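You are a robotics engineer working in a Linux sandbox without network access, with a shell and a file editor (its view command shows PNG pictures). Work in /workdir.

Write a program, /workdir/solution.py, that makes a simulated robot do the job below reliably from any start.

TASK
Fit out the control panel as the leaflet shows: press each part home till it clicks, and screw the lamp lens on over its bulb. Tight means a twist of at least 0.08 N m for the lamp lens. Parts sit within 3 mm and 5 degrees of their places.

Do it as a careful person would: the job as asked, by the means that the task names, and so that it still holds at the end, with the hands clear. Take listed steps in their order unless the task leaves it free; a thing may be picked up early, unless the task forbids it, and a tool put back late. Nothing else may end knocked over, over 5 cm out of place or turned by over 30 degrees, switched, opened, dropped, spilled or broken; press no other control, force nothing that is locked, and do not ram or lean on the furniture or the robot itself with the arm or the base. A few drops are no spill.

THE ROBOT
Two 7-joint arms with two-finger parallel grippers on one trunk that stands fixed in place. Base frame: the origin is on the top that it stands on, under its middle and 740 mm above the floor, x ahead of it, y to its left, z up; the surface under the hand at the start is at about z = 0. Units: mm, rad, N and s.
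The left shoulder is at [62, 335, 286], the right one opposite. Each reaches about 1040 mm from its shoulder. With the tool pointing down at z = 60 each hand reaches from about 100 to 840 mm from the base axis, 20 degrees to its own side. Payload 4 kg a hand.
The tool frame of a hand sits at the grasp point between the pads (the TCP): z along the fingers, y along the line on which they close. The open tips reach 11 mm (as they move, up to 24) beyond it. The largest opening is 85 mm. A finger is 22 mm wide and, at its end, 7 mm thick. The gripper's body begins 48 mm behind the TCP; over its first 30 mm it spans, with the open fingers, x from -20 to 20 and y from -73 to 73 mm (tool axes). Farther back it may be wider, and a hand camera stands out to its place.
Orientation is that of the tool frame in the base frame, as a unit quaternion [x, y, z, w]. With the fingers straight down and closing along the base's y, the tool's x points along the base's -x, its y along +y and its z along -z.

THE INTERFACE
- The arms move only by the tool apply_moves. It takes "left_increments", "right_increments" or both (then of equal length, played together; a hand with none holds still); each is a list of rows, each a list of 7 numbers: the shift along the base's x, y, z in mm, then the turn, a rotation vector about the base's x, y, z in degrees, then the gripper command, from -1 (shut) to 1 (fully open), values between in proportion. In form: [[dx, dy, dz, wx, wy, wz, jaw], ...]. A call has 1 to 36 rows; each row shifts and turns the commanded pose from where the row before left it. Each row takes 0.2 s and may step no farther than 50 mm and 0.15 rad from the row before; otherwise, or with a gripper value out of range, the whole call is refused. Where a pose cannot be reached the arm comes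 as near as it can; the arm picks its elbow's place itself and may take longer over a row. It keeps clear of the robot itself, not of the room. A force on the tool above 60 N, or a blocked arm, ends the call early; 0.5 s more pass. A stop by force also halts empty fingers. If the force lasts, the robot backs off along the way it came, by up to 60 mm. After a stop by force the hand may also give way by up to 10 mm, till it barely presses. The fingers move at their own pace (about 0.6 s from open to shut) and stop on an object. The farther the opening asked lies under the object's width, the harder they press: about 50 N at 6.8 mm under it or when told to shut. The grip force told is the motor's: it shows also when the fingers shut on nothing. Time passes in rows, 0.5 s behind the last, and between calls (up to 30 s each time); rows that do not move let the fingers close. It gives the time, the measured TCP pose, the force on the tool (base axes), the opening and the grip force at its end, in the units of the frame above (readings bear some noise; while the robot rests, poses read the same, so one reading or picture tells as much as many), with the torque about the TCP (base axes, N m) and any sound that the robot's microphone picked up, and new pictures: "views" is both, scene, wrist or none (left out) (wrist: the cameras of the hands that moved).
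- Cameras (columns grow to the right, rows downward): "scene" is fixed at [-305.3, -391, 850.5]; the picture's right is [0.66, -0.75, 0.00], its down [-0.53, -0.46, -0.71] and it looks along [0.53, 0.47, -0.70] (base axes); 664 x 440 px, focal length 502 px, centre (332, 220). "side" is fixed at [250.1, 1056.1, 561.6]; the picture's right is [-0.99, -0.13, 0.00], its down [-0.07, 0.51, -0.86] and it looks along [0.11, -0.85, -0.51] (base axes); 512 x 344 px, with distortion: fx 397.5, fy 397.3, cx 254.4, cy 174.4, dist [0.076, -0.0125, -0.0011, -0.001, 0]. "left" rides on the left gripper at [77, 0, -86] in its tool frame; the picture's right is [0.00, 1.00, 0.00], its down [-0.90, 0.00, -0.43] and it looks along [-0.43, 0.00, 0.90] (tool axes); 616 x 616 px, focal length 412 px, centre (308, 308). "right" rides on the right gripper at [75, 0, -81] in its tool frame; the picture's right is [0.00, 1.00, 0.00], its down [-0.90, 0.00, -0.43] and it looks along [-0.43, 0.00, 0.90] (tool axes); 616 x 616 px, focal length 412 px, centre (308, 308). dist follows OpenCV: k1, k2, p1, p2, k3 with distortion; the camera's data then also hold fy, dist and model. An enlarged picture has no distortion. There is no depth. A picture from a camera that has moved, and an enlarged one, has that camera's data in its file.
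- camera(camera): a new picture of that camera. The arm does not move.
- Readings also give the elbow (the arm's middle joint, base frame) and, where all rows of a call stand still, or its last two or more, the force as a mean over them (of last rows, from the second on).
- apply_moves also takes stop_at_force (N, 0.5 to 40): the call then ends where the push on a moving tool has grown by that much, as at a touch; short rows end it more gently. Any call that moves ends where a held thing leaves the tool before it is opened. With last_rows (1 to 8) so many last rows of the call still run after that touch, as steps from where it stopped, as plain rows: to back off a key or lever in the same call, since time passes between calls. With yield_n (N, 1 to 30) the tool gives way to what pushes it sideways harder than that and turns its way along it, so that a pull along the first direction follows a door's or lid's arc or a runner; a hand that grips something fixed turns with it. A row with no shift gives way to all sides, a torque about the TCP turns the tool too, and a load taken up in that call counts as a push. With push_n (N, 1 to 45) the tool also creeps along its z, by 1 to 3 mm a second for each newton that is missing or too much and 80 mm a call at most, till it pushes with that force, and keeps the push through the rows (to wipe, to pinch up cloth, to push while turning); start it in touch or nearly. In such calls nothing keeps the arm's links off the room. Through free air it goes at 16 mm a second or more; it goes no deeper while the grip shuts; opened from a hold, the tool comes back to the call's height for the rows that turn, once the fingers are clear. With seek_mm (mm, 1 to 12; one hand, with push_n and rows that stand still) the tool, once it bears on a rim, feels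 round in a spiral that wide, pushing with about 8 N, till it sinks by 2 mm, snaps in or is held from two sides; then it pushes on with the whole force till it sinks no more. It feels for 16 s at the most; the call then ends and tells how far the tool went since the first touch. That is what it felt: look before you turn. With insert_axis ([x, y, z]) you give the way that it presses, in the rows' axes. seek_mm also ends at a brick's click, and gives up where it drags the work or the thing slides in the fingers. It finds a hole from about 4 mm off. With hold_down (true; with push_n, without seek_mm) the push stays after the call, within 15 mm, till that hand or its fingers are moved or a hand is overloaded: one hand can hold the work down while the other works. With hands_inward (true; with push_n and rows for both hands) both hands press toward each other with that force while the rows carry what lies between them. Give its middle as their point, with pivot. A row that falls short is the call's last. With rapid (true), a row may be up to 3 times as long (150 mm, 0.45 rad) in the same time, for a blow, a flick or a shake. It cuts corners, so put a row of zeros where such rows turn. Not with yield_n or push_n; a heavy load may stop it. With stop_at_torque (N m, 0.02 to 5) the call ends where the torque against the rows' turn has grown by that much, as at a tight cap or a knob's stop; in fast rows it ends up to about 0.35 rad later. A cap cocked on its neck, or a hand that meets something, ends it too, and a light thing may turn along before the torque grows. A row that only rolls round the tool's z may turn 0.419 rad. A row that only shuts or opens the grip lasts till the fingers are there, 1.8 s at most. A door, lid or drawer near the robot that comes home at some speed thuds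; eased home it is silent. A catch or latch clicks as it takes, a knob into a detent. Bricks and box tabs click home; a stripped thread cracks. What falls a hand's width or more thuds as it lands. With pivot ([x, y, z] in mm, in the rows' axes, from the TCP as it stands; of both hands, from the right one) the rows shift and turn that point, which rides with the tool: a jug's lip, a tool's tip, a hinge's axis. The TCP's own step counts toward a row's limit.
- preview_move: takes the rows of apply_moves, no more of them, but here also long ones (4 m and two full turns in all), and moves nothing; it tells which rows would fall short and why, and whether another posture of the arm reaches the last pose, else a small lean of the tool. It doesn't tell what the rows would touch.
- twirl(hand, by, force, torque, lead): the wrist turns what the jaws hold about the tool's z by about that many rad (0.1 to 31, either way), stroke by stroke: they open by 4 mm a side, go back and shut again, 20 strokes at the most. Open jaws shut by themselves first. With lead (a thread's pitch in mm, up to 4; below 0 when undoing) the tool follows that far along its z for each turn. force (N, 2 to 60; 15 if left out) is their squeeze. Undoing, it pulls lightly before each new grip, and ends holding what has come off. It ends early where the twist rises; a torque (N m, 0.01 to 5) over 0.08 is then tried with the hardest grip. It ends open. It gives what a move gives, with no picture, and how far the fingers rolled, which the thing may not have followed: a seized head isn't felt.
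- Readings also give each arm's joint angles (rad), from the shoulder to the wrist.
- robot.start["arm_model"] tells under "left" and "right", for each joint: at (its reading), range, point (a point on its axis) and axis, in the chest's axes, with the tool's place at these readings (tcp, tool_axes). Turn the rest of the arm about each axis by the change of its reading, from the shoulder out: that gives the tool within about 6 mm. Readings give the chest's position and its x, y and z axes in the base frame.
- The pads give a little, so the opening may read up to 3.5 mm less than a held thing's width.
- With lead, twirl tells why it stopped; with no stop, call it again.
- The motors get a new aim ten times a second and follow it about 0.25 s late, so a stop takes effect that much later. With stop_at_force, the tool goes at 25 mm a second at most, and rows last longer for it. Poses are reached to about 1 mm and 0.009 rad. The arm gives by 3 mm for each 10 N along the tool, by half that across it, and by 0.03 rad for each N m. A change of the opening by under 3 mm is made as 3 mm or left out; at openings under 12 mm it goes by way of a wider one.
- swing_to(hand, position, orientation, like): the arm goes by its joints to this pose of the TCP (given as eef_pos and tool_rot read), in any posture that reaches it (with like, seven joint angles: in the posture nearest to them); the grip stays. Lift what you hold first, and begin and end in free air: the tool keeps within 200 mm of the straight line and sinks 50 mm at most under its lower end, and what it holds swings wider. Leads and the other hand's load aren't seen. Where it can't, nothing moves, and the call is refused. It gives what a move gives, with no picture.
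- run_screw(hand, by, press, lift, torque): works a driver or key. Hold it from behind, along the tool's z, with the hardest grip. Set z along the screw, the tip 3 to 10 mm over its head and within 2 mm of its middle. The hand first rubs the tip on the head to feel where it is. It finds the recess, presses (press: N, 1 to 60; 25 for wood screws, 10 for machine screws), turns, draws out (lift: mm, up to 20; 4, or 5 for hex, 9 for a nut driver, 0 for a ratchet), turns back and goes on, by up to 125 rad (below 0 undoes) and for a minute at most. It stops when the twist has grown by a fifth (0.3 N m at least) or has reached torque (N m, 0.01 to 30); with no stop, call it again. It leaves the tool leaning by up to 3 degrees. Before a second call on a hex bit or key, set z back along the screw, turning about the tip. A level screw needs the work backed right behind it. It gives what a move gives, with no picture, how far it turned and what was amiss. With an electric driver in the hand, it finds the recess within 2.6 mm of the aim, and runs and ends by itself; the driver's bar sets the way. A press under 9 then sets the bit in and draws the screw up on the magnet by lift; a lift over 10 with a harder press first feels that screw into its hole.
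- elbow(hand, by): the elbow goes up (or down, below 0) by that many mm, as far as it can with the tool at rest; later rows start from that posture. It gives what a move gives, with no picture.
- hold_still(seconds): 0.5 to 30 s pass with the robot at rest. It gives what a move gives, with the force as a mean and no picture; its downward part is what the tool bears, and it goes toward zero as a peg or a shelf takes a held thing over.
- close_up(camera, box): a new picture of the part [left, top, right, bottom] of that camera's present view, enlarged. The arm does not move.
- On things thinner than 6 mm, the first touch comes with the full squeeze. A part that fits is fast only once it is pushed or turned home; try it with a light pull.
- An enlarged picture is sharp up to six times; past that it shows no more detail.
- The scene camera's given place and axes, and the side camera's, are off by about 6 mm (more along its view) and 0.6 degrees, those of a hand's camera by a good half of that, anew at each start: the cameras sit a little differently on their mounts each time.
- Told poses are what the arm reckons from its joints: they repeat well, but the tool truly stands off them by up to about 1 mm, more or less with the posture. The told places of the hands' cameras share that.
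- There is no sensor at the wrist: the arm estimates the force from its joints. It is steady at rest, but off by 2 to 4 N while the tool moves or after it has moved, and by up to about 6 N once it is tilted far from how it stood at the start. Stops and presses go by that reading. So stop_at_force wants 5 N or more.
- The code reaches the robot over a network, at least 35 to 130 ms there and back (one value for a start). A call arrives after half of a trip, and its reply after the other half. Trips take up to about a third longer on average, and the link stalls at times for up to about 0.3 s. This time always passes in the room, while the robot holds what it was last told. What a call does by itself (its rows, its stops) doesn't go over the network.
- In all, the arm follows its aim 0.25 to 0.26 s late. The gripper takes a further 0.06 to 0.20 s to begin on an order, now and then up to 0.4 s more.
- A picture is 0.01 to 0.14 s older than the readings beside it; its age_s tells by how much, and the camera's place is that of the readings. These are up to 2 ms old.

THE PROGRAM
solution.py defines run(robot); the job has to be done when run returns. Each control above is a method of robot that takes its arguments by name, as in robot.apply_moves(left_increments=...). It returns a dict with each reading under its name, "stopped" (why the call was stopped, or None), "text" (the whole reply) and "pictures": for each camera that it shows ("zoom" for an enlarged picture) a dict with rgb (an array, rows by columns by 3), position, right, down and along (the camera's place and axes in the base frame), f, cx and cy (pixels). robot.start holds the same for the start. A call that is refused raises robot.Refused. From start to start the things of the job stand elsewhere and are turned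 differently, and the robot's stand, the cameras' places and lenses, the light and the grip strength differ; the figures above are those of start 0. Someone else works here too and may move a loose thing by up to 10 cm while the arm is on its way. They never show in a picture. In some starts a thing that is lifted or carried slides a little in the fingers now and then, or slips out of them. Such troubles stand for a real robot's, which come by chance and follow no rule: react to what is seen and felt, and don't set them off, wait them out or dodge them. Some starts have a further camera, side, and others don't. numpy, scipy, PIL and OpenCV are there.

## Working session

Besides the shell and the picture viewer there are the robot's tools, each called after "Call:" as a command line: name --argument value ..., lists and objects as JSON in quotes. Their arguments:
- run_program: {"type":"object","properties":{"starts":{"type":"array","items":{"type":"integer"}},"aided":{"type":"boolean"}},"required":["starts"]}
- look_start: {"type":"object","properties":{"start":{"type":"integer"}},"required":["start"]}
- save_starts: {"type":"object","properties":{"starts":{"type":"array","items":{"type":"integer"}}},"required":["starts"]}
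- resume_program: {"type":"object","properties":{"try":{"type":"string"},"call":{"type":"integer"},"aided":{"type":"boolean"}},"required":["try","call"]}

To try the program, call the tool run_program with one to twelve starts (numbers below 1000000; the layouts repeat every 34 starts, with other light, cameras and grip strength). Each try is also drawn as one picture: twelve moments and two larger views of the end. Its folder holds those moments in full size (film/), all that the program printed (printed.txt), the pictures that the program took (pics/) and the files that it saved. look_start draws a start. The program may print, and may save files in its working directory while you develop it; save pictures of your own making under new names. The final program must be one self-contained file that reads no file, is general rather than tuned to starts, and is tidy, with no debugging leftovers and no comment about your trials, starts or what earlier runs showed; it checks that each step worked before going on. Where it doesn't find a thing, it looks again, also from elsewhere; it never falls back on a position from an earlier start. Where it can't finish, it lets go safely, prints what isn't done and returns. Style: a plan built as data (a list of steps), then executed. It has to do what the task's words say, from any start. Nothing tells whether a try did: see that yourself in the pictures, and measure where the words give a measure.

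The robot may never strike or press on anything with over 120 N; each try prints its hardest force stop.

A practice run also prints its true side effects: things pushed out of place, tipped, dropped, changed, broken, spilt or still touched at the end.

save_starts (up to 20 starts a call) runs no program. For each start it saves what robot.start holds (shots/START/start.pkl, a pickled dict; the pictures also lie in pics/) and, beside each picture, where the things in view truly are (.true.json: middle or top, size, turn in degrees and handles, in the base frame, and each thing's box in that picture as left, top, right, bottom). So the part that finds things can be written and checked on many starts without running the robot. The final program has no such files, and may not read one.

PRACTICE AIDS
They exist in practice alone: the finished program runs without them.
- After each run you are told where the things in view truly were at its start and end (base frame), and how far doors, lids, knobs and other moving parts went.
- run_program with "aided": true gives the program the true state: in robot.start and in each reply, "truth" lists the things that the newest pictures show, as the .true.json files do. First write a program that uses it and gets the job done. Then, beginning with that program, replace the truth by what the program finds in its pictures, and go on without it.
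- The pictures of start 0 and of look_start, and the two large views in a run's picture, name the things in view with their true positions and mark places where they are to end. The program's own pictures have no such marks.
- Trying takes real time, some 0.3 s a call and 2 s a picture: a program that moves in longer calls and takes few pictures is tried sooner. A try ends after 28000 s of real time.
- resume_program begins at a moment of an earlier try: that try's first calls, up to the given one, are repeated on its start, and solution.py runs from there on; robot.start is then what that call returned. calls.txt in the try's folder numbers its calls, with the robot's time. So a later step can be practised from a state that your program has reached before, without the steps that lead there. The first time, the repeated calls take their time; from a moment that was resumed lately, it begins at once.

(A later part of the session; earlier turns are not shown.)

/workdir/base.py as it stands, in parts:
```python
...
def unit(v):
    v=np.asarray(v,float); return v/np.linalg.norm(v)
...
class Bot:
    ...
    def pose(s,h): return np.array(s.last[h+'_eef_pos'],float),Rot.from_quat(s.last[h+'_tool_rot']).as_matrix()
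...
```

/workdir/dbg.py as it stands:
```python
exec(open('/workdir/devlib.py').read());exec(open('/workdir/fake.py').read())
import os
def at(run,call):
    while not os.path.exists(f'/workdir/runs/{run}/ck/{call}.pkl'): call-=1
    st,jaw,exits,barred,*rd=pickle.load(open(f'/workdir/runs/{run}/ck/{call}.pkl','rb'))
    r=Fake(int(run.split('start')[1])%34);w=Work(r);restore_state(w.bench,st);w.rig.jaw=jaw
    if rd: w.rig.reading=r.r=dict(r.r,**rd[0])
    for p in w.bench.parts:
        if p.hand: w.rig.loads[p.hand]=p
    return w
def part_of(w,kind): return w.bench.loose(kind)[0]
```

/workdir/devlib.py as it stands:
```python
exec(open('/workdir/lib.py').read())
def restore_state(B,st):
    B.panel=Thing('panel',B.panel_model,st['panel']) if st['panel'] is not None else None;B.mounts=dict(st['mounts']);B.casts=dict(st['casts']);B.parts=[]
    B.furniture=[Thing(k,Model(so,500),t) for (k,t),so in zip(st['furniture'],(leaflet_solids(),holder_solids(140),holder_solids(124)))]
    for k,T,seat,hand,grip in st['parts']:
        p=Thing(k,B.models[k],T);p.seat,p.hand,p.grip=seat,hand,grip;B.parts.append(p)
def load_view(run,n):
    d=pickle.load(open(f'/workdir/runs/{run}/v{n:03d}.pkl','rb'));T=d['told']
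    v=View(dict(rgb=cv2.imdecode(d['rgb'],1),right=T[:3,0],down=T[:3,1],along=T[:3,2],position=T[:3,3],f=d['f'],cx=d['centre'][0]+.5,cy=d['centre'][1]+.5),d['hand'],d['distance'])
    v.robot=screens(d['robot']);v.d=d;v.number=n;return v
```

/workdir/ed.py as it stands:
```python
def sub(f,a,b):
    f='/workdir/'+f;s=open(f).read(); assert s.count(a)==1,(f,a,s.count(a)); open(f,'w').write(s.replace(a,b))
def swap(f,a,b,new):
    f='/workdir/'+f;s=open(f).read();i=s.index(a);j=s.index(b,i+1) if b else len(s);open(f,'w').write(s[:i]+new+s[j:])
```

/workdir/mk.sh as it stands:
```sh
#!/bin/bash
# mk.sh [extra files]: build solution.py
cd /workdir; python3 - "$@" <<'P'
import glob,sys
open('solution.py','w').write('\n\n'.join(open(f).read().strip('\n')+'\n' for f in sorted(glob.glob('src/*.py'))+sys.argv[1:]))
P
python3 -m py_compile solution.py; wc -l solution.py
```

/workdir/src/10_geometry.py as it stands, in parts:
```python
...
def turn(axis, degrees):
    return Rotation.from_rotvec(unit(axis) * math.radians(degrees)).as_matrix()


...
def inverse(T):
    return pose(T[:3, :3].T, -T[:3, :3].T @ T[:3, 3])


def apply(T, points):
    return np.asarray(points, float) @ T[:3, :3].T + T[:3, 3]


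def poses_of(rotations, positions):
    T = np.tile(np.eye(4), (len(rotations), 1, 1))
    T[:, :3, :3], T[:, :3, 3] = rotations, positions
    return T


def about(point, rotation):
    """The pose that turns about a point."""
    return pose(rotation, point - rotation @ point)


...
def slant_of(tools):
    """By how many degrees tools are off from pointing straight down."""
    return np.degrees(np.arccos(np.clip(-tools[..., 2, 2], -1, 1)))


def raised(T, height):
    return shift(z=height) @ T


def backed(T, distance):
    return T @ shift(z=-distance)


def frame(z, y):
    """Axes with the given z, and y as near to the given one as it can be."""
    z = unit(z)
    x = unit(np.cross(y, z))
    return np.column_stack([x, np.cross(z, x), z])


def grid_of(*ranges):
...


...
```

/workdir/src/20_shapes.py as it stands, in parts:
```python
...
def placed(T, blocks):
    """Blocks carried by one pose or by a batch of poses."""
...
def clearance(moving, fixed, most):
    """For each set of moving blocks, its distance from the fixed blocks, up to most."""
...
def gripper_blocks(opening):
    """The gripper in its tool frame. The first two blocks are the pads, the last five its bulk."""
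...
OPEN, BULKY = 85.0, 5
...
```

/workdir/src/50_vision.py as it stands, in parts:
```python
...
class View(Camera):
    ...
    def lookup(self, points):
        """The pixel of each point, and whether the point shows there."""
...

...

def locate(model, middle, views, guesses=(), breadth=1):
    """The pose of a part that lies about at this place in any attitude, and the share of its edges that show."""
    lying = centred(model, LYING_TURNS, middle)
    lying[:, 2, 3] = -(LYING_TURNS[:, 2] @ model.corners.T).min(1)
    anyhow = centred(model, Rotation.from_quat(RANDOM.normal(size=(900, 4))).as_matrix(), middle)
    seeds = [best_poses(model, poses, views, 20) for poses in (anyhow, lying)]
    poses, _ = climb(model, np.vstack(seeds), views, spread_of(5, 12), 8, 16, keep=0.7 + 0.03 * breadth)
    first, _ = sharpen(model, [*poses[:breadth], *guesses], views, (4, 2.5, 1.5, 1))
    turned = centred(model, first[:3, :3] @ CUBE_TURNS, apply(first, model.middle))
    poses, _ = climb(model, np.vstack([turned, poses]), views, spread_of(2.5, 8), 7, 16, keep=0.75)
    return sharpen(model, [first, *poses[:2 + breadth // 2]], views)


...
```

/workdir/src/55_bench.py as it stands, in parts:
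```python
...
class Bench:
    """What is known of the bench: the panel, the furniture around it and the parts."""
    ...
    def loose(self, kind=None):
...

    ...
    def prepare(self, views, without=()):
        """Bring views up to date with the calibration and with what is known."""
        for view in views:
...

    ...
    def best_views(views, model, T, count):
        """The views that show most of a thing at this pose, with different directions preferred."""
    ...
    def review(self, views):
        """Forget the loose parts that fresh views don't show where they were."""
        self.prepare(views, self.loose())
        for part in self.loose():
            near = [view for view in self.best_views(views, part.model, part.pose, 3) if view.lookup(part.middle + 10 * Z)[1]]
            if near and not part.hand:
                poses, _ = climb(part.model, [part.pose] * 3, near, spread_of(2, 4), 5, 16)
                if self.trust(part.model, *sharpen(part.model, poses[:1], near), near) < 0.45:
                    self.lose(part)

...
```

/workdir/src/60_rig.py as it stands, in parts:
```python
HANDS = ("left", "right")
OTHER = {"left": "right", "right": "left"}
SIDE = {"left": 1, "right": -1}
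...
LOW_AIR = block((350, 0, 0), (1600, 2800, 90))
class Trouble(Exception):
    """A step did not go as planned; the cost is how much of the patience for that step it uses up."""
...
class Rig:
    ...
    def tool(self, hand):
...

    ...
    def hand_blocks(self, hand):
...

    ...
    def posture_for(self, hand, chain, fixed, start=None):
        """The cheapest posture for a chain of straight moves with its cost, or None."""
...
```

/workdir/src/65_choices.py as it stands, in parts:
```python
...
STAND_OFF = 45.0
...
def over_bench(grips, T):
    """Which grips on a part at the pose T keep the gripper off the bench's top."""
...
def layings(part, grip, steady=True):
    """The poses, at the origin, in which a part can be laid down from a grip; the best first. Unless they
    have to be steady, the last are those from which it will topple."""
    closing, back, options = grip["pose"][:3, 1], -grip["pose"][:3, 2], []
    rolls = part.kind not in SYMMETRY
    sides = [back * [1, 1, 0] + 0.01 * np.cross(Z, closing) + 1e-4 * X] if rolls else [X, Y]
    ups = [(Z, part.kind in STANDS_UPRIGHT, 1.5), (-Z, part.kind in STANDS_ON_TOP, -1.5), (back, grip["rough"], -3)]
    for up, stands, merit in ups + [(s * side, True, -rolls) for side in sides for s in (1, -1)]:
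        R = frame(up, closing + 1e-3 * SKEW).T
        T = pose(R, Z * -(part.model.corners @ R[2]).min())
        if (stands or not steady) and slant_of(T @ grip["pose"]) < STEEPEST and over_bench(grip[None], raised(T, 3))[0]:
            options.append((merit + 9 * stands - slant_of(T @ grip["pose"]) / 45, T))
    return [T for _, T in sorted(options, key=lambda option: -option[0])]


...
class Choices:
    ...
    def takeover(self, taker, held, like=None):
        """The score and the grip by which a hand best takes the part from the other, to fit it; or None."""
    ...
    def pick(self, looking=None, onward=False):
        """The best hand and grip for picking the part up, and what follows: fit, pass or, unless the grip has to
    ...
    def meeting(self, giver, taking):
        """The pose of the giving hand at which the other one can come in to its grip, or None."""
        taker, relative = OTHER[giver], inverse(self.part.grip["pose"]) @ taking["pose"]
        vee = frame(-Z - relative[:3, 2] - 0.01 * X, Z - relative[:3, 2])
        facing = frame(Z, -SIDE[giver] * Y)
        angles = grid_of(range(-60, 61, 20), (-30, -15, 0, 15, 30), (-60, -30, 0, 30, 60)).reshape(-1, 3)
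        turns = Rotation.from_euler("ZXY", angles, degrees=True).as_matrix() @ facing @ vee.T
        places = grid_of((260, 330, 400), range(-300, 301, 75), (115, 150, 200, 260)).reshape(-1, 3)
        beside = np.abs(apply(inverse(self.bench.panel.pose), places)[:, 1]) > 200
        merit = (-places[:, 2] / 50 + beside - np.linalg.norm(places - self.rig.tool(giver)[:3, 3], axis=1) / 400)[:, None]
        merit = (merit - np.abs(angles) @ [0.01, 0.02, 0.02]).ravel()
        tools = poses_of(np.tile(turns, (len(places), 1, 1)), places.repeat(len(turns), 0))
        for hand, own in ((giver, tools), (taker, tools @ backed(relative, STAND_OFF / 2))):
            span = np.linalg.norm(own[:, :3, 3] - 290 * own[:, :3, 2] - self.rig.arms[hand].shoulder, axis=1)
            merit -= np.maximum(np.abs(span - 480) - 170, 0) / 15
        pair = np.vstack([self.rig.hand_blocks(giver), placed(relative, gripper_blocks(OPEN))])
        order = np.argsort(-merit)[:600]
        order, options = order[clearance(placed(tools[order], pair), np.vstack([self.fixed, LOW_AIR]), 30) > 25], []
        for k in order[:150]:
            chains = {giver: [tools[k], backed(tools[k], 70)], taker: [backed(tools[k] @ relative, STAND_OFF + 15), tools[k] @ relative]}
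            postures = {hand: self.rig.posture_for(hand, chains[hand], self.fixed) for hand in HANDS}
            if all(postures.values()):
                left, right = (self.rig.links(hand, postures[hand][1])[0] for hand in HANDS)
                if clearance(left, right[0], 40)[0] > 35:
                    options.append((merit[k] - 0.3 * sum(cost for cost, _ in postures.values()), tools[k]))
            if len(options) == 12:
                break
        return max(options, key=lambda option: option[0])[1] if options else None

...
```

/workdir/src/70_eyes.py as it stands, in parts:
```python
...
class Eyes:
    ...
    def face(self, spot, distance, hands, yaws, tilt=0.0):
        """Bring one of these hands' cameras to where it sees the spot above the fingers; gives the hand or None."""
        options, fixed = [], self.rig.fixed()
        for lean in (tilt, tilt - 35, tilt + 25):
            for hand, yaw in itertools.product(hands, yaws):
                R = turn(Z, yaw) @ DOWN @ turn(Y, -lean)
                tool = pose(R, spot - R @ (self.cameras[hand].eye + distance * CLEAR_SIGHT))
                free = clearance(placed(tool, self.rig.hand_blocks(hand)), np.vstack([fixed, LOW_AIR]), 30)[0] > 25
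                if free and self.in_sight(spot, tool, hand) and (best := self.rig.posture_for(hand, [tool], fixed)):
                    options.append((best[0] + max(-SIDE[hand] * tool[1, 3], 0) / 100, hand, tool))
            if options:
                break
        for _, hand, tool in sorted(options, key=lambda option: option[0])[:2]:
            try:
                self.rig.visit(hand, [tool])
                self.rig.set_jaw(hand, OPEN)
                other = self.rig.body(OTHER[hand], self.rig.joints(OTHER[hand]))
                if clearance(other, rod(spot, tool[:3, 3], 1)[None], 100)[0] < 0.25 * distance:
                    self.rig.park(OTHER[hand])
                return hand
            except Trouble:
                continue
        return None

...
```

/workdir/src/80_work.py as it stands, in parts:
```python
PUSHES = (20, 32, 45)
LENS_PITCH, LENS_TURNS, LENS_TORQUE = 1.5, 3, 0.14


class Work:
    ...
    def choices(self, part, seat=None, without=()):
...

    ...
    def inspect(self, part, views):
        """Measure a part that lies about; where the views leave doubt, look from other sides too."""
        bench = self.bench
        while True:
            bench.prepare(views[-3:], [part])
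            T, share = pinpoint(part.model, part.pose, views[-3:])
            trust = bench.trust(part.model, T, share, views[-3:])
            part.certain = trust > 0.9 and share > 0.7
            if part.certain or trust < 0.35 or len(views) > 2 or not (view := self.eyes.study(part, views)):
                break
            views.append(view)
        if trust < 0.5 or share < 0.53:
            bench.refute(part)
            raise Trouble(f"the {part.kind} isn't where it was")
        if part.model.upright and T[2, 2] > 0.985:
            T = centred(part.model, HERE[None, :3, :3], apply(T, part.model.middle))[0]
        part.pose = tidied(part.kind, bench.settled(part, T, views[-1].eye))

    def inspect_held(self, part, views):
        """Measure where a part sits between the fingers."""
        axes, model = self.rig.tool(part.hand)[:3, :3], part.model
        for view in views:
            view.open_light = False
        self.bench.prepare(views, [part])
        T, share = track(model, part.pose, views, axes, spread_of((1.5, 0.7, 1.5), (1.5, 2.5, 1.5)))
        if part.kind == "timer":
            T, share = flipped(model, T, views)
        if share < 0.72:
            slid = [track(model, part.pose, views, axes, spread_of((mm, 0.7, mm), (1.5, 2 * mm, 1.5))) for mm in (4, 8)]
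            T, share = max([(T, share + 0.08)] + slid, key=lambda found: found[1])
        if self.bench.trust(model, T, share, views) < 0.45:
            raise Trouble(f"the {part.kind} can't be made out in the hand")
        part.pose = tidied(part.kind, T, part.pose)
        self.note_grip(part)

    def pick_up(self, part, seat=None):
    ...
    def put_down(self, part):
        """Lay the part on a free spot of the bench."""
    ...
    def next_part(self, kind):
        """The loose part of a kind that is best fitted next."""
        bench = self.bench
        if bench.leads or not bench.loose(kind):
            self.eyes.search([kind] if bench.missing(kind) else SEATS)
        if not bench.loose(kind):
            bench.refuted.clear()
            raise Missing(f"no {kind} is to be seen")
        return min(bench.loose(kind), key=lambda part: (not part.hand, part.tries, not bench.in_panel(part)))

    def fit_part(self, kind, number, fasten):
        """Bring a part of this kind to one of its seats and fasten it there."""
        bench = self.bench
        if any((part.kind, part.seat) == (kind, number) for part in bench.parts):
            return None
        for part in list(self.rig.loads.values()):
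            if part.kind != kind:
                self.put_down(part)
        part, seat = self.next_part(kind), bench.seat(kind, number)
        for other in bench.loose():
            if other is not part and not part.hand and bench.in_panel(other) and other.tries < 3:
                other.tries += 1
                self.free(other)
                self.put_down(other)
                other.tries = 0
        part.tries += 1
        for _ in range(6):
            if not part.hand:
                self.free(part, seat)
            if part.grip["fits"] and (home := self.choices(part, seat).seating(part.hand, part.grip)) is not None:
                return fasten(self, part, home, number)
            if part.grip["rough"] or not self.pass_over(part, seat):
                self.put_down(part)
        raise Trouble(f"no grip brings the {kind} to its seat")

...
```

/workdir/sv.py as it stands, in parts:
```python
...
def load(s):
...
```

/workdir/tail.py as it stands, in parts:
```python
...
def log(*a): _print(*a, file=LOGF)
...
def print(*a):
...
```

View /workdir/pics/a.png

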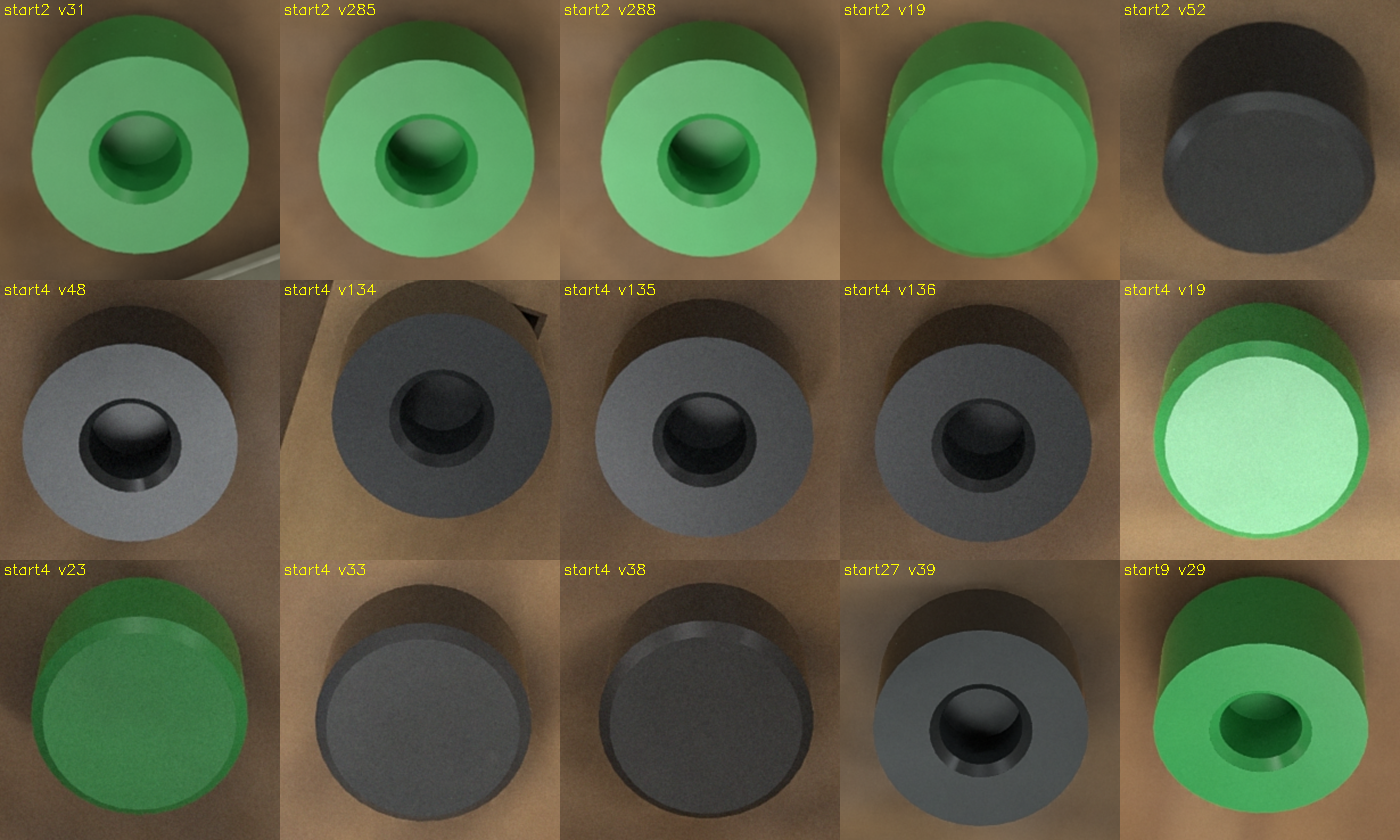

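```bash
cd /workdir && sed -n 300,660p runs/023_start4/log.txt | grep -v '^  \[' | grep -v '^  view' | cut -c1-190 | head -90
```

```text
  find_parts v54-59 1s  MISSING ['lens'] FAINT []
  find_parts v60-70 1s  MISSING ['lens'] FAINT []
  REFUSED swing_to right [-2.83 -0.98  0.69  2.35  0.56  1.64  2.78] swing_to was refused: it found no way there; nothing moved
  REFUSED swing_to right [-2.83 -0.98  0.69  2.35  0.56  1.64  2.78] swing_to was refused: it found no way there; nothing moved
  REFUSED swing_to right [-2.49 -0.74  0.8   2.26  0.38  1.49  2.57] swing_to was refused: it found no way there; nothing moved
  REFUSED swing_to right [-2.83 -0.98  0.69  2.35  0.56  1.64  2.78] swing_to was refused: it found no way there; nothing moved
   JOINTS [-0.9   0.75 -2.02  2.17 -2.47 -1.4   1.76] [-2.84 -0.53  0.78  2.26  0.27  1.37  2.93]
   JOINTS [-0.9   0.75 -2.02  2.17 -2.47 -1.4   1.76] [-2.84 -0.53  0.78  2.26  0.27  1.37  2.93]
  REFUSED swing_to right [-2.83 -0.98  0.69  2.35  0.56  1.64  2.78] swing_to was refused: it found no way there; nothing moved
   JOINTS [-1.65  0.76 -1.86  1.62 -2.4  -1.73  1.41] [-3.02 -0.82  0.76  2.33  0.55  1.49  3.02]
   JOINTS [-1.65  0.76 -1.86  1.62 -2.4  -1.73  1.41] [-3.02 -0.82  0.76  2.33  0.55  1.49  3.02]
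  REFUSED swing_to right [-2.83 -0.98  0.69  2.35  0.56  1.64  2.78] swing_to was refused: it found no way there; nothing moved
   JOINTS [-1.65  0.76 -1.85  1.61 -2.4  -1.74  1.41] [-3.02 -0.82  0.76  2.33  0.55  1.49  3.02]
   JOINTS [-1.65  0.76 -1.85  1.61 -2.4  -1.74  1.41] [-3.02 -0.82  0.76  2.33  0.55  1.49  3.02]
  find_parts v71-88 2s  MISSING ['lens'] FAINT []
  find_parts v89-106 2s  MISSING ['lens'] FAINT []
  find_parts v107-124 2s  MISSING ['lens'] FAINT []
  inspect_held black button v[125] trust 0.77 share 0.63 moved [ -8.5 -13.6 -10.1] turned 0.4 TRUTH off [-101.4 -369.9   22.4] tilt 0/180 
  aim black button shift [ 0.  -0.7 -0.3] tool [252.2 -95.3  65.2] slant 0
!!! press in the black button: the black button has shifted in the fingers
  inspect_held black button v[126] trust 0.79 share 0.62 moved [-6.1 -9.9 -9. ] turned 5.4 TRUTH off [ -99.8 -367.1   23.3] tilt 5/180 
  aim black button shift [-0.1 -0.7 -0.3] tool [256.5 -88.6  76.6] slant 5
!!! press in the black button: the black button has shifted in the fingers
  inspect_held black button v[127] trust 0.58 share 0.30 moved [-0.3 -0.4  0.1] turned 0.4 TRUTH off [ -94.8 -356.9   32.1] tilt 1/180 
  aim black button shift [-0.2 -0.7 -0.3] tool [256.6 -87.9  76.3] slant 5
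  inspect_held black button v[128] trust 0.88 share 0.60 moved [-3.2 -6.2 36.2] turned 8.7 TRUTH off [ -98.1 -363.7    8.3] tilt 8/180 
  aim black button shift [-0.2 -0.7 -0.2] tool [260.2 -82.4  35.2] slant 4
!!! press in the black button: the black button won't go into its seat
 > pass_over black button [ 240. -114.  144.] left
 > put_down black button [ 240. -114.  144.] left
!!! press in the black button: there is no room to lay the black button down
 > pass_over black button [ 240. -114.  143.] left
 > put_down black button [ 240. -114.  143.] left
!!! press in the black button: there is no room to lay the black button down
 > pass_over black button [ 240. -114.  143.] left
 > put_down black button [ 240. -114.  143.] left
!!! press in the black button: there is no room to lay the black button down
 > pass_over black button [ 240. -114.  143.] left
 > put_down black button [ 240. -114.  143.] left
!!! press in the black button: there is no room to lay the black button down
 > pass_over black button [ 240. -114.  143.] left
 > put_down black button [ 240. -114.  143.] left
!!! press in the black button: there is no room to lay the black button down
 > pass_over black button [ 240. -114.  143.] left
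 > put_down black button [ 240. -114.  143.] left
!!! press in the black button: there is no room to lay the black button down
===== press in the red button cpu 101 call 586
 > put_down black button [ 240. -114.  143.] left
!!! press in the red button: there is no room to lay the black button down
 > put_down black button [ 240. -114.  143.] left
!!! press in the red button: there is no room to lay the black button down
 > put_down black button [ 240. -114.  143.] left
!!! press in the red button: there is no room to lay the black button down
 > put_down black button [ 240. -114.  143.] left
!!! press in the red button: there is no room to lay the black button down
 > put_down black button [ 240. -114.  143.] left
!!! press in the red button: there is no room to lay the black button down
 > put_down black button [ 240. -114.  143.] left
!!! press in the red button: there is no room to lay the black button down
 > put_down black button [ 240. -114.  143.] left
!!! press in the red button: there is no room to lay the black button down
 > put_down black button [ 240. -114.  143.] left
!!! press in the red button: there is no room to lay the black button down
 > put_down black button [ 240. -114.  143.] left
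!!! press in the red button: there is no room to lay the black button down
 > put_down black button [ 240. -114.  143.] left
!!! press in the red button: there is no room to lay the black button down
 > put_down black button [ 240. -114.  143.] left
!!! press in the red button: there is no room to lay the black button down
 > put_down black button [ 240. -114.  143.] left
!!! press in the red button: there is no room to lay the black button down
===== take the hands clear cpu 102 call 598
 > put_down black button [ 240. -114.  143.] left
!!! take the hands clear: the left hand is caught
===== survey the bench cpu 103 call 606
===== press in the green button cpu 103 call 606
===== press in the black button cpu 103 call 606
 > pick_up black button [ 239. -115.   35.] None
  LOSE black button [ 239. -115.   35.]
  inspect black button v[129, 130] trust 0.34 share 0.86 moved [  4.3  -0.6 -18.7] turned 32.3 TRUTH off [ -98.6 -363.8    8.5] tilt 8/180 RAISED
!!! press in the black button: the black button isn't where it was
  find_parts v131-133 1s black button [339. 254.  26.] 1.01 MISSING ['lens'] FAINT []
 > pick_up black button [339. 254.  26.] None
  inspect black button v[134] trust 1.06 share 0.95 moved [-0.9 -4.7  0.2] turned 179.6 TRUTH off [ 0.2 -0.2  0.8] tilt 180/180 
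  grasp black button left w27 merit 0.59 fits False slant 0 None
 > pass_over black button [339. 250.  97.] left
 > put_down black button [339. 250.  97.] left
 > pick_up black button [421. 410.   9.] None
  inspect black button v[135] trust 1.04 share 0.95 moved [ 0.1 -1.4  0.2] turned 0.1 TRUTH off [ 0.4 -0.4  0.2] tilt 180/180 
  grasp black button left w27 merit 0.62 fits False slant 1 None
```

```bash
cd /workdir && sed -n 300,2000p runs/023_start4/log.txt | grep -v '^  \[' | grep -v '^  view' | cut -c1-150 | tail -n +91 | head -40
```

```text
 > pass_over black button [421. 410.  79.] left
 > put_down black button [421. 410.  79.] left
 > pick_up black button [422. 411.   8.] None
  inspect black button v[136] trust 1.03 share 0.94 moved [ 0.1 -0.1  1.8] turned 179.9 TRUTH off [0.1 1.2 0.1] tilt 0/180 
  grasp black button left w27 merit 0.59 fits True slant 0 None
  inspect_held black button v[137] trust 1.05 share 0.87 moved [-0.9 -1.1  1.1] turned 0.2 TRUTH off [-0.2 -0.9  0.9] tilt 1/180 
  aim black button shift [-0.2 -0.9 -0.3] tool [ 244.4 -107.7   55.8] slant 0
  inspect_held black button v[138] trust 0.97 share 0.77 moved [-0.2  0.2  0.3] turned 0.2 TRUTH off [ 0.4 -0.5  1.5] tilt 0/180 
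  aim black button shift [-0.1 -0.7 -0.4] tool [ 244.5 -108.7   55.1] slant 0
!!! press in the black button: the black button won't go into its seat
  inspect_held black button v[139] trust 0.99 share 0.84 moved [-0.2  0.2  0. ] turned 0.3 TRUTH off [ 0.3 -0.8  1.2] tilt 0/180 
  aim black button shift [-0.2 -0.6 -0.2] tool [ 244.8 -107.9   55.5] slant 0
  inspect_held black button v[140] trust 1.00 share 0.83 moved [ 0.3 -0.1  0. ] turned 0.1 TRUTH off [0.1 0.  1.5] tilt 0/179 
  aim black button shift [-0.1 -0.7 -0.3] tool [ 244.3 -108.5   55.2] slant 0
!!! press in the black button: the black button won't go into its seat
  inspect_held black button v[141] trust 1.02 share 0.85 moved [ 0.  -0.2  0.2] turned 0.0 TRUTH off [-0.1 -0.1  0.9] tilt 0/180 
  aim black button shift [-0.1 -0.8 -0.2] tool [ 244.5 -107.8   55.4] slant 0
  inspect_held black button v[142] trust 1.04 share 0.82 moved [-0.1  0.2 -0.1] turned 0.2 TRUTH off [-0.6 -0.1  1.5] tilt 1/179 
  aim black button shift [-0.3 -0.7 -0.4] tool [ 244.3 -108.7   55.1] slant 0
!!! press in the black button: the black button won't go into its seat
  inspect_held black button v[143] trust 1.04 share 0.88 moved [-0.1 -0.2 -0.2] turned 0.0 TRUTH off [ 0.3 -0.7  1.5] tilt 0/180 
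  aim black button shift [-0.1 -0.9 -0.4] tool [ 244.6 -108.    55.5] slant 0
  inspect_held black button v[144] trust 0.98 share 0.81 moved [-0.  -0.1 -0.1] turned 0.1 TRUTH off [ 0.4 -0.4  1.5] tilt 1/179 
  aim black button shift [-0.2 -0.8 -0.4] tool [ 244.5 -108.7   55.1] slant 0
!!! press in the black button: the black button won't go into its seat
  inspect_held black button v[145] trust 1.03 share 0.87 moved [ 0.3  0.2 -0.1] turned 0.1 TRUTH off [ 0.4 -0.4  0.8] tilt 0/180 
  aim black button shift [-0.1 -0.7 -0.4] tool [ 244.3 -107.9   55.7] slant 0
  inspect_held black button v[146] trust 0.96 share 0.78 moved [-0.2  0.   0.4] turned 0.1 TRUTH off [ 0.3 -0.4  1.7] tilt 0/180 
  aim black button shift [-0.2 -0.7 -0.2] tool [ 244.3 -108.6   55. ] slant 0
!!! press in the black button: the black button won't go into its seat
  inspect_held black button v[147] trust 1.04 share 0.87 moved [0.2 0.  0.2] turned 0.1 TRUTH off [-0.5 -0.2  1.3] tilt 0/180 
  aim black button shift [-0.2 -0.6 -0.1] tool [ 244.2 -107.9   55.3] slant 0
  inspect_held black button v[148] trust 0.99 share 0.79 moved [-0.3 -0.3 -0. ] turned 0.1 TRUTH off [-0.2 -0.1  1.6] tilt 1/179 
  aim black button shift [-0.1 -0.7 -0.3] tool [ 244.5 -108.3   55.1] slant 0
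!!! press in the black button: the black button won't go into its seat
  inspect_held black button v[149] trust 1.06 share 0.89 moved [ 0.2  0.1 -0. ] turned 0.1 TRUTH off [-0.3 -0.2  1. ] tilt 0/179 
  aim black button shift [-0.1 -0.7 -0.1] tool [ 244.4 -107.8   55.3] slant 0
  inspect_held black button v[150] trust 0.96 share 0.78 moved [-0.2 -0.  -0.1] turned 0.1 TRUTH off [ 0.2 -0.5  1.6] tilt 1/179 
  aim black button shift [-0.2 -0.8 -0.4] tool [ 244.4 -108.5   55.1] slant 0
!!! press in the black button: the black button won't go into its seat
```

```bash
cd /workdir && grep -n "view 135" -A12 runs/023_start4/log.txt | cut -c1-160 | head -16; cat > t_flip1.py <<'E'
exec(open('/workdir/dbg.py').read())
import time
v=load_view('023_start4',135); w=at('023_start4',v.d['call']+1)
p=part_of(w,'black button'); print(p.pose.round(2),p.hand)
seat=w.bench.seat(p.kind,0)
c=w.choices(p,seat); t=time.time(); r=c.pick(); print(time.time()-t, r[0],r[2],slant_of(p.pose@r[1]['pose']),r[1]['bare'],r[1]['merit'])
tk=c.takeover(OTHER[r[0]],r[1]); print(tk and (tk[0],slant_of(tk[1]['pose'])))
p.hand,p.grip=r[0],r[1]; w.rig.loads[r[0]]=p
if tk: print(c.meeting(r[0],tk[1]))
E
python3 t_flip1.py
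```

```text
631:  view 135 left [421. 410.   9.]
632-  inspect black button v[135] trust 1.04 share 0.95 moved [ 0.1 -1.4  0.2] turned 0.1 TRUTH off [ 0.4 -0.4  0.2] tilt 180/180 
633-  [644 1159s] apply left d[ 0.5 -1.1  1.8] n1 jaw58  -> [421.8 409.6  97.2] F[-0.  1. -0.] w58.4/0  
634-  [645 1160s] apply left d[0. 0. 0.] n1 jaw43  -> [421.9 409.6  97.2] F[-0.  1. -1.] w43.6/0  
635-  [646 1164s] apply left d[ -0.5  -0.9 -70.5] n15 jaw43 {'stop_at_force': 9} -> [422.1 407.7  26.6] F[ 0.  2. -1.] w43.6/0  
636-  [647 1165s] apply left d[0. 0. 0.] n1 jaw0  -> [422.  407.7  26.4] F[ 0.  1. -0.] w26.8/45  
637-  grasp black button left w27 merit 0.62 fits False slant 1 None
638-  [648 1166s] apply left d[ 0.   0.1 15. ] n3 jaw0 {'stop_at_force': 25} -> [422.2 407.3  41.5] F[ 0.  1. -1.] w26.8/45  
639-  [649 1167s] apply left d[-0.1  0.9 55.3] n2 jaw0  -> [421.3 408.8  97. ] F[ 1.  1. -1.] w26.8/45  
640- > pass_over black button [421. 410.  79.] left
641- > put_down black button [421. 410.  79.] left
642-  [650 1172s] apply left d[ 0.2  0.7 -0.1] n3 jaw0  -> [421.7 408.8  96.3] F[ 0.  2. -0.] w26.8/45  
643-  [651 1174s] apply left d[ -0.1   0.6 -59.4] n12 jaw0 {'stop_at_force': 8} -> [421.9 410.1  37.8] F[ 1.  0. -1.] w26.8/44  
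[[  0.02   1.    -0.   421.41]
 [  1.    -0.02  -0.01 408.61]
 [ -0.01  -0.    -1.    16.28]
 [  0.     0.     0.     1.  ]] None
3.2604708671569824 left shift 0.3862256594194798 2.699999999994647 0.6171380518166093
(-0.5535211687776775, 8.103207011311657e-05)
None
```

```bash
cd /workdir && cat >> t_flip1.py <<'E'
self=c; giver=r[0]; taking=tk[1]
taker, relative = OTHER[giver], inverse(self.part.grip["pose"]) @ taking["pose"]
print(relative.round(2))
vee = frame(-Z - relative[:3, 2] - 0.01 * X, Z - relative[:3, 2])
facing = frame(Z, -SIDE[giver] * Y)
angles = grid_of(range(-60, 61, 20), (-30, -15, 0, 15, 30), (-60, -30, 0, 30, 60)).reshape(-1, 3)
turns = Rotation.from_euler("ZXY", angles, degrees=True).as_matrix() @ facing @ vee.T
places = grid_of((260, 330, 400), range(-300, 301, 75), (115, 150, 200, 260)).reshape(-1, 3)
beside = np.abs(apply(inverse(self.bench.panel.pose), places)[:, 1]) > 200
merit = (-places[:, 2] / 50 + beside - np.linalg.norm(places - self.rig.tool(giver)[:3, 3], axis=1) / 400)[:, None]
merit = (merit - np.abs(angles) @ [0.01, 0.02, 0.02]).ravel()
tools = poses_of(np.tile(turns, (len(places), 1, 1)), places.repeat(len(turns), 0))
for hand, own in ((giver, tools), (taker, tools @ backed(relative, STAND_OFF / 2))):
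    span = np.linalg.norm(own[:, :3, 3] - 290 * own[:, :3, 2] - self.rig.arms[hand].shoulder, axis=1)
    merit -= np.maximum(np.abs(span - 480) - 170, 0) / 15
pair = np.vstack([self.rig.hand_blocks(giver), placed(relative, gripper_blocks(OPEN))])
order = np.argsort(-merit)[:6000]
ok=clearance(placed(tools[order], pair), np.vstack([self.fixed, LOW_AIR]), 30) > 25
print(ok.sum(),ok[:600].sum())
n=0
for i,k in enumerate(order[ok][:900]):
    chains = {giver: [tools[k], backed(tools[k], 70)], taker: [backed(tools[k] @ relative, STAND_OFF + 15), tools[k] @ relative]}
    postures = {hand: self.rig.posture_for(hand, chains[hand], self.fixed) for hand in HANDS}
    if all(postures.values()):
        print(i,np.flatnonzero(ok)[i],tools[k][:3,3],angles[k%len(angles)],merit[k].round(1),[round(p[0],1) for p in postures.values()]); n+=1
        if n>12: break
E
python3 t_flip1.py | tail -22
```

```text
 [  0.     0.     0.     1.  ]] None
3.8698959350585938 left shift 0.3862256594194798 2.699999999994647 0.6171380518166093
(-0.5535211687776775, 8.103207011311657e-05)
None
[[ 0.   -1.   -0.    0.  ]
 [-1.   -0.    0.    0.  ]
 [-0.    0.   -1.   37.44]
 [ 0.    0.    0.    1.  ]]
841 0
1 792 [330. 300. 200.] [0 0 0] -3.4 [2.3, 3.2]
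4 893 [260. 300. 200.] [0 0 0] -3.6 [2.0, 4.2]
5 928 [330. 225. 200.] [0 0 0] -3.6 [2.2, 3.6]
17 1140 [330. 300. 200.] [20  0  0] -3.7 [2.6, 2.5]
21 1158 [330. 300. 200.] [ 0 15  0] -3.7 [2.2, 4.2]
33 1324 [330. 225. 200.] [ 0 15  0] -3.9 [2.6, 4.1]
52 1506 [400. 150. 200.] [  0 -15   0] -4.0 [3.2, 2.5]
53 1507 [400. 150. 200.] [ 0 15  0] -4.0 [2.4, 3.5]
58 1579 [330. 300. 200.] [  0   0 -30] -4.0 [1.7, 3.3]
59 1583 [330. 300. 200.] [ 0  0 30] -4.0 [2.9, 3.2]
74 1718 [330. 150. 200.] [0 0 0] -4.1 [2.7, 3.8]
75 1727 [260. 300. 200.] [  0   0 -30] -4.2 [1.6, 4.2]
76 1728 [260. 300. 200.] [ 0  0 30] -4.2 [2.6, 4.1]
```

```bash
cd /workdir && cat > e1.py <<'E'
from ed import *
sub('src/70_eyes.py','''        """Bring one of these hands' cameras to where it sees the spot above the fingers; gives the hand or None."""
        options, fixed = [], self.rig.fixed()
''','''        """Bring the camera of an empty hand to where it sees the spot above the fingers; gives the hand or None."""
        options, fixed, hands = [], self.rig.fixed(), [hand for hand in hands if hand not in self.rig.loads]
''')
sub('src/80_work.py','''        if bench.leads or not bench.loose(kind):
''','''        if not self.rig.loads and (bench.leads or not bench.loose(kind)):
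''')
sub('src/80_work.py','''            if part.kind != kind:
                self.put_down(part)''','''            if part.kind != kind or part.tries % 3 == 0:
                self.put_down(part)''')
sub('src/65_choices.py','order = np.argsort(-merit)[:600]','order = np.argsort(-merit)[:3000]')
sub('src/65_choices.py','over_bench(grip[None], raised(T, 3))[0]','over_bench(grip[None], raised(T, 3 if steady else 9))[0]')
sub('src/55_bench.py','''            near = [view for view in self.best_views(views, part.model, part.pose, 3) if view.lookup(part.middle + 10 * Z)[1]]
''','''            around = part.middle + grid_of((-15, 0, 15), (-15, 0, 15), [15])
            near = [view for view in self.best_views(views, part.model, part.pose, 3) if view.lookup(around)[1].all()]
''')
sub('src/50_vision.py','''def locate(model,''','''def hole_below(model, T, views):
    """The pose of a button head, turned over if need be so that the face with the hole is its underside."""
    squareness = [unit(view.eye - apply(T, model.middle)) @ T[:3, 2] for view in views]
    k = np.argmax(np.abs(squareness))
    spokes = np.array([turn(Z, angle) @ X for angle in range(0, 360, 15)])
    rings = apply(T, np.multiply.outer((4, 8), spokes) + Z * model.high[2] * (squareness[k] > 0))
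    pixels, shown = views[k].lookup(rings)
    inner, outer = views[k].rgb[pixels].mean(2)[:, shown.all(0)]
    if abs(squareness[k]) < 0.35 or len(inner) < 16 or (np.mean(inner < 0.75 * outer) > 0.3) == (squareness[k] < 0):
        return T
    return T @ about(model.middle, turn(Y, 180))


def locate(model,''')
E
python3 e1.py; cat > t_flip2.py <<'E'
exec(open('/workdir/dbg.py').read())
import glob,re,sys
B=Bench()
def measure(model,T,views):
    squareness = [unit(view.eye - apply(T, model.middle)) @ T[:3, 2] for view in views]
    k = np.argmax(np.abs(squareness))
    spokes = np.array([turn(Z, angle) @ X for angle in range(0, 360, 15)])
    rings = apply(T, np.multiply.outer((4, 8), spokes) + Z * model.high[2] * (squareness[k] > 0))
    pixels, shown = views[k].lookup(rings)
    inner, outer = views[k].rgb[pixels].mean(2)[:, shown.all(0)]
    return round(squareness[k],2),len(inner),round(np.mean(inner<.75*outer),2), np.percentile(inner/outer,30).round(2) if len(inner) else None
for d in sorted(glob.glob('runs/023_*'))+sorted(glob.glob('runs/02[012]_*')):
    run=d[5:]; out=[]
    for l in open(d+'/log.txt'):
        m=re.match(r'  (inspect(?:_held)?) (green|black) button v\[(.*?)\] trust (\S+).*tilt (\d+)/(\d+)',l)
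        if not m or len(out)>14: continue
        ns=eval('['+m[3]+']'); vs=[load_view(run,n) for n in ns]; call=vs[-1].d['call']+1
        while not os.path.exists(f'{d}/ck/{call}.pkl') and call<2000: call+=1
        if call==2000: continue
        restore_state(B,pickle.load(open(f'{d}/ck/{call}.pkl','rb'))[0])
        ps=[p for p in B.parts if p.kind==m[2]+' button']
        if not ps: continue
        p=ps[0]
        if m[1]=='inspect_held':
            if not p.hand: continue
            p.pose=vs[0].d['tools'][p.hand]@inverse(p.grip['pose'])
        B.prepare(vs,[p])
        out.append(f"{m[2][0]}{'H' if 'held' in m[1] else ''}{m[5]}/{m[6]}:"+','.join(map(str,measure(p.model,p.pose,vs))))
    print(run,' '.join(out))
E
python3 t_flip2.py 2>&1 | cut -c1-420
```

```text
023_start2 g0/0:0.91,24,0.0,0.98 g92/90:0.39,24,0.08,1.01 g90/90:-0.42,24,0.5,0.65 g90/90:-0.43,24,0.54,0.64 gH45/44:0.91,24,0.0,0.99 g0/180:0.91,24,0.83,0.36 gH0/180:0.81,24,0.71,0.49 gH0/180:0.81,24,0.71,0.47 gH0/180:0.81,24,0.79,0.48 gH0/180:0.81,24,0.83,0.48 gH0/180:0.81,24,0.75,0.52 gH0/180:0.81,24,0.75,0.47 gH0/180:0.81,24,0.79,0.48 gH0/180:0.81,24,0.79,0.48 gH0/180:0.81,24,0.75,0.5
023_start27 g0/0:0.77,24,0.0,0.98 g0/0:0.78,24,0.0,0.99 g0/0:0.6,24,0.0,0.99 g84/84:-0.43,24,0.42,0.72 gH45/45:0.91,24,0.0,0.99 g90/90:-0.43,24,0.12,0.83 gH45/45:0.91,24,0.0,0.98 gH0/1:0.81,24,0.0,0.97 b0/0:0.91,24,0.0,0.97 b0/180:0.91,24,0.83,0.25 b83/84:0.91,24,0.0,0.97 b83/84:0.9,24,0.0,1.0 b83/84:-0.29,24,0.5,0.47 b83/84:0.65,24,0.0,0.95 bH1/2:0.43,24,0.0,0.96
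023_start4 g0/0:0.92,24,0.0,1.0 g0/0:0.92,24,0.0,1.0 g90/90:0.53,24,0.0,0.98 g90/90:0.53,24,0.0,0.97 g90/90:-0.41,24,0.5,0.63 gH45/45:0.91,24,0.0,0.98 gH1/1:0.82,24,0.0,0.93 b0/0:0.92,24,0.0,0.95 b0/0:0.92,24,0.0,0.98 b0/180:0.92,24,0.83,0.14 bH1/180:0.81,24,0.79,0.24 bH0/180:0.81,24,0.83,0.22 bH0/180:0.89,24,0.5,0.67 bH5/180:0.9,24,0.25,0.78 bH1/180:0.9,24,0.04,0.99
023_start9 g0/0:0.92,24,0.0,0.99 g0/180:0.8,24,0.71,0.37 g90/90:0.77,24,0.67,0.49 g90/90:0.8,24,0.0,0.98 g90/90:0.81,24,0.0,0.98 gH60/60:0.92,21,0.0,1.01 gH0/1:0.81,24,0.0,0.94 b0/0:0.93,24,0.0,0.97
020_start11 g0/0:0.78,24,0.0,0.98 gH2/3:0.6,24,0.0,0.99 b0/0:0.93,24,0.0,0.99 bH0/1:0.82,24,0.0,1.01
020_start12 g0/0:0.92,24,0.0,0.99 gH1/1:0.81,24,0.0,0.98 b0/0:0.99,24,0.0,0.91 b0/0:0.99,24,0.0,0.93 bH0/0:0.64,24,0.0,1.0
020_start13 g0/0:0.92,24,0.0,0.97 gH1/0:0.81,24,0.0,1.01 b0/0:0.99,24,0.0,0.94 bH0/0:0.93,24,0.0,0.97
020_start14 g0/0:0.92,24,0.0,0.98 gH1/1:0.81,24,0.0,1.01 b0/0:0.92,24,0.0,0.97 bH0/0:0.8,24,0.0,0.9
020_start15 g0/0:0.93,24,0.0,0.99 gH1/0:0.81,24,0.0,0.95 b0/0:0.78,24,0.0,0.99 bH0/0:0.65,24,0.0,0.93
020_start16 g0/0:0.79,24,0.0,0.97 gH0/0:0.64,24,0.0,0.98 b0/0:0.91,24,0.0,0.99 bH0/0:0.81,24,0.0,0.95
020_start17 g0/0:0.92,24,0.0,0.99 gH0/0:0.79,24,0.0,0.95 b0/0:0.92,24,0.0,0.98 bH0/0:0.82,24,0.0,0.95
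020_start9 g0/0:0.92,24,0.0,0.98 gH0/0:0.81,24,0.0,0.97 b0/0:0.93,24,0.0,0.97 bH0/0:0.81,24,0.0,1.0
021_start18 g0/0:0.91,24,0.0,0.98 gH0/0:0.8,24,0.0,0.98 b0/0:0.78,24,0.0,0.98 bH0/0:0.63,24,0.0,0.97
021_start19 g0/0:0.91,24,0.0,0.99 gH0/0:0.78,24,0.0,0.95 b0/0:0.92,24,0.0,0.99 bH1/1:0.82,24,0.0,0.96
021_start20 g0/0:0.91,24,0.0,1.0 gH0/0:0.8,24,0.0,0.97 b0/0:0.98,24,0.0,0.98 b0/0:0.98,24,0.0,0.99 bH0/0:0.81,24,0.0,1.01
021_start21 g0/0:0.91,24,0.0,0.99 gH0/0:0.81,24,0.0,0.94 b0/0:0.92,24,0.0,0.99 bH0/0:0.8,24,0.0,1.01
021_start23 g0/0:0.92,24,0.0,0.99 gH0/0:0.81,24,0.0,0.98 b0/0:0.92,24,0.0,0.99 bH0/0:0.81,24,0.0,0.97
021_start24 g0/0:0.79,24,0.0,0.99 gH0/0:0.61,24,0.0,0.99 b0/0:0.79,24,0.0,0.99 bH0/1:0.62,24,0.0,0.92
021_start25 
021_start26 g0/0:0.92,24,0.0,1.0 gH0/0:0.79,24,0.0,0.94 b0/0:0.91,24,0.0,0.97 bH0/0:0.8,24,0.0,0.92
022_start18 g0/0:0.92,24,0.0,0.99 gH0/0:0.8,24,0.0,0.97 b0/0:0.99,24,0.0,0.99 bH0/0:0.93,24,0.04,0.91
022_start25 g0/0:0.92,24,0.0,0.97 g0/0:0.92,24,0.0,0.97 gH0/0:0.79,24,0.0,0.97 b0/0:0.91,24,0.0,0.96 bH0/0:0.79,24,0.0,0.96
022_start27 g0/0:0.77,24,0.0,0.98 gH0/0:0.64,24,0.0,0.92 b0/0:0.9,24,0.0,1.0 bH0/1:0.82,24,0.0,0.99
022_start28 g0/0:0.92,24,0.0,0.98 gH0/0:0.82,24,0.0,0.95 b0/0:0.98,24,0.0,1.01 b0/0:0.98,24,0.0,1.01 bH0/0:0.82,24,0.0,1.04
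022_start29 g0/0:0.91,24,0.0,0.99 gH0/0:0.81,24,0.0,0.92 b0/0:0.92,24,0.0,0.99 bH0/0:0.82,24,0.0,0.95
022_start30 g0/0:0.99,24,0.0,0.95 gH0/0:0.94,24,0.0,0.88 b0/0:0.92,24,0.0,1.0 bH0/0:0.81,24,0.0,1.04
022_start31 g0/0:0.92,24,0.0,0.97 gH0/0:0.81,24,0.0,0.96 b0/0:0.91,24,0.0,0.99 bH1/1:0.81,24,0.0,0.96
022_start32 g0/0:0.99,24,0.0,0.99 gH0/0:0.93,24,0.0,0.96 b0/0:0.78,24,0.0,0.98 b0/0:0.6,24,0.0,0.96 bH0/0:0.43,24,0.0,0.97
```

```bash
cd /workdir && cat > e2.py <<'E'
from ed import *
sub('src/50_vision.py','abs(squareness[k]) < 0.35 or','abs(squareness[k]) < 0.55 or')
sub('src/80_work.py','''        if part.model.upright and T[2, 2] > 0.985:
''','''        if part.kind in PLAIN_HEADS:
            T = hole_below(part.model, T, views[-3:])
        if part.model.upright and T[2, 2] > 0.985:
''')
sub('src/80_work.py','''            raise Trouble(f"the {part.kind} can't be made out in the hand")
''','''            raise Trouble(f"the {part.kind} can't be made out in the hand")
        if part.kind in PLAIN_HEADS:
            T = hole_below(model, T, views)
''')
sub('src/80_work.py','''PUSHES = (20, 32, 45)
''','''PUSHES = (20, 32, 45)
PLAIN_HEADS = ("green button", "black button")
''')
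E
python3 e2.py; ./mk.sh tail.py && timeout 500 python3 dry.py 25 runs/021_start25/ck/77.pkl 2>&1 | tail -3; ./mk.sh tail.py x_drop.py
```

```text
2618 solution.py
The panel is fitted out. | troubles 0 calls 419
25 sim 712 calls 419 cpu 44
2646 solution.py
```

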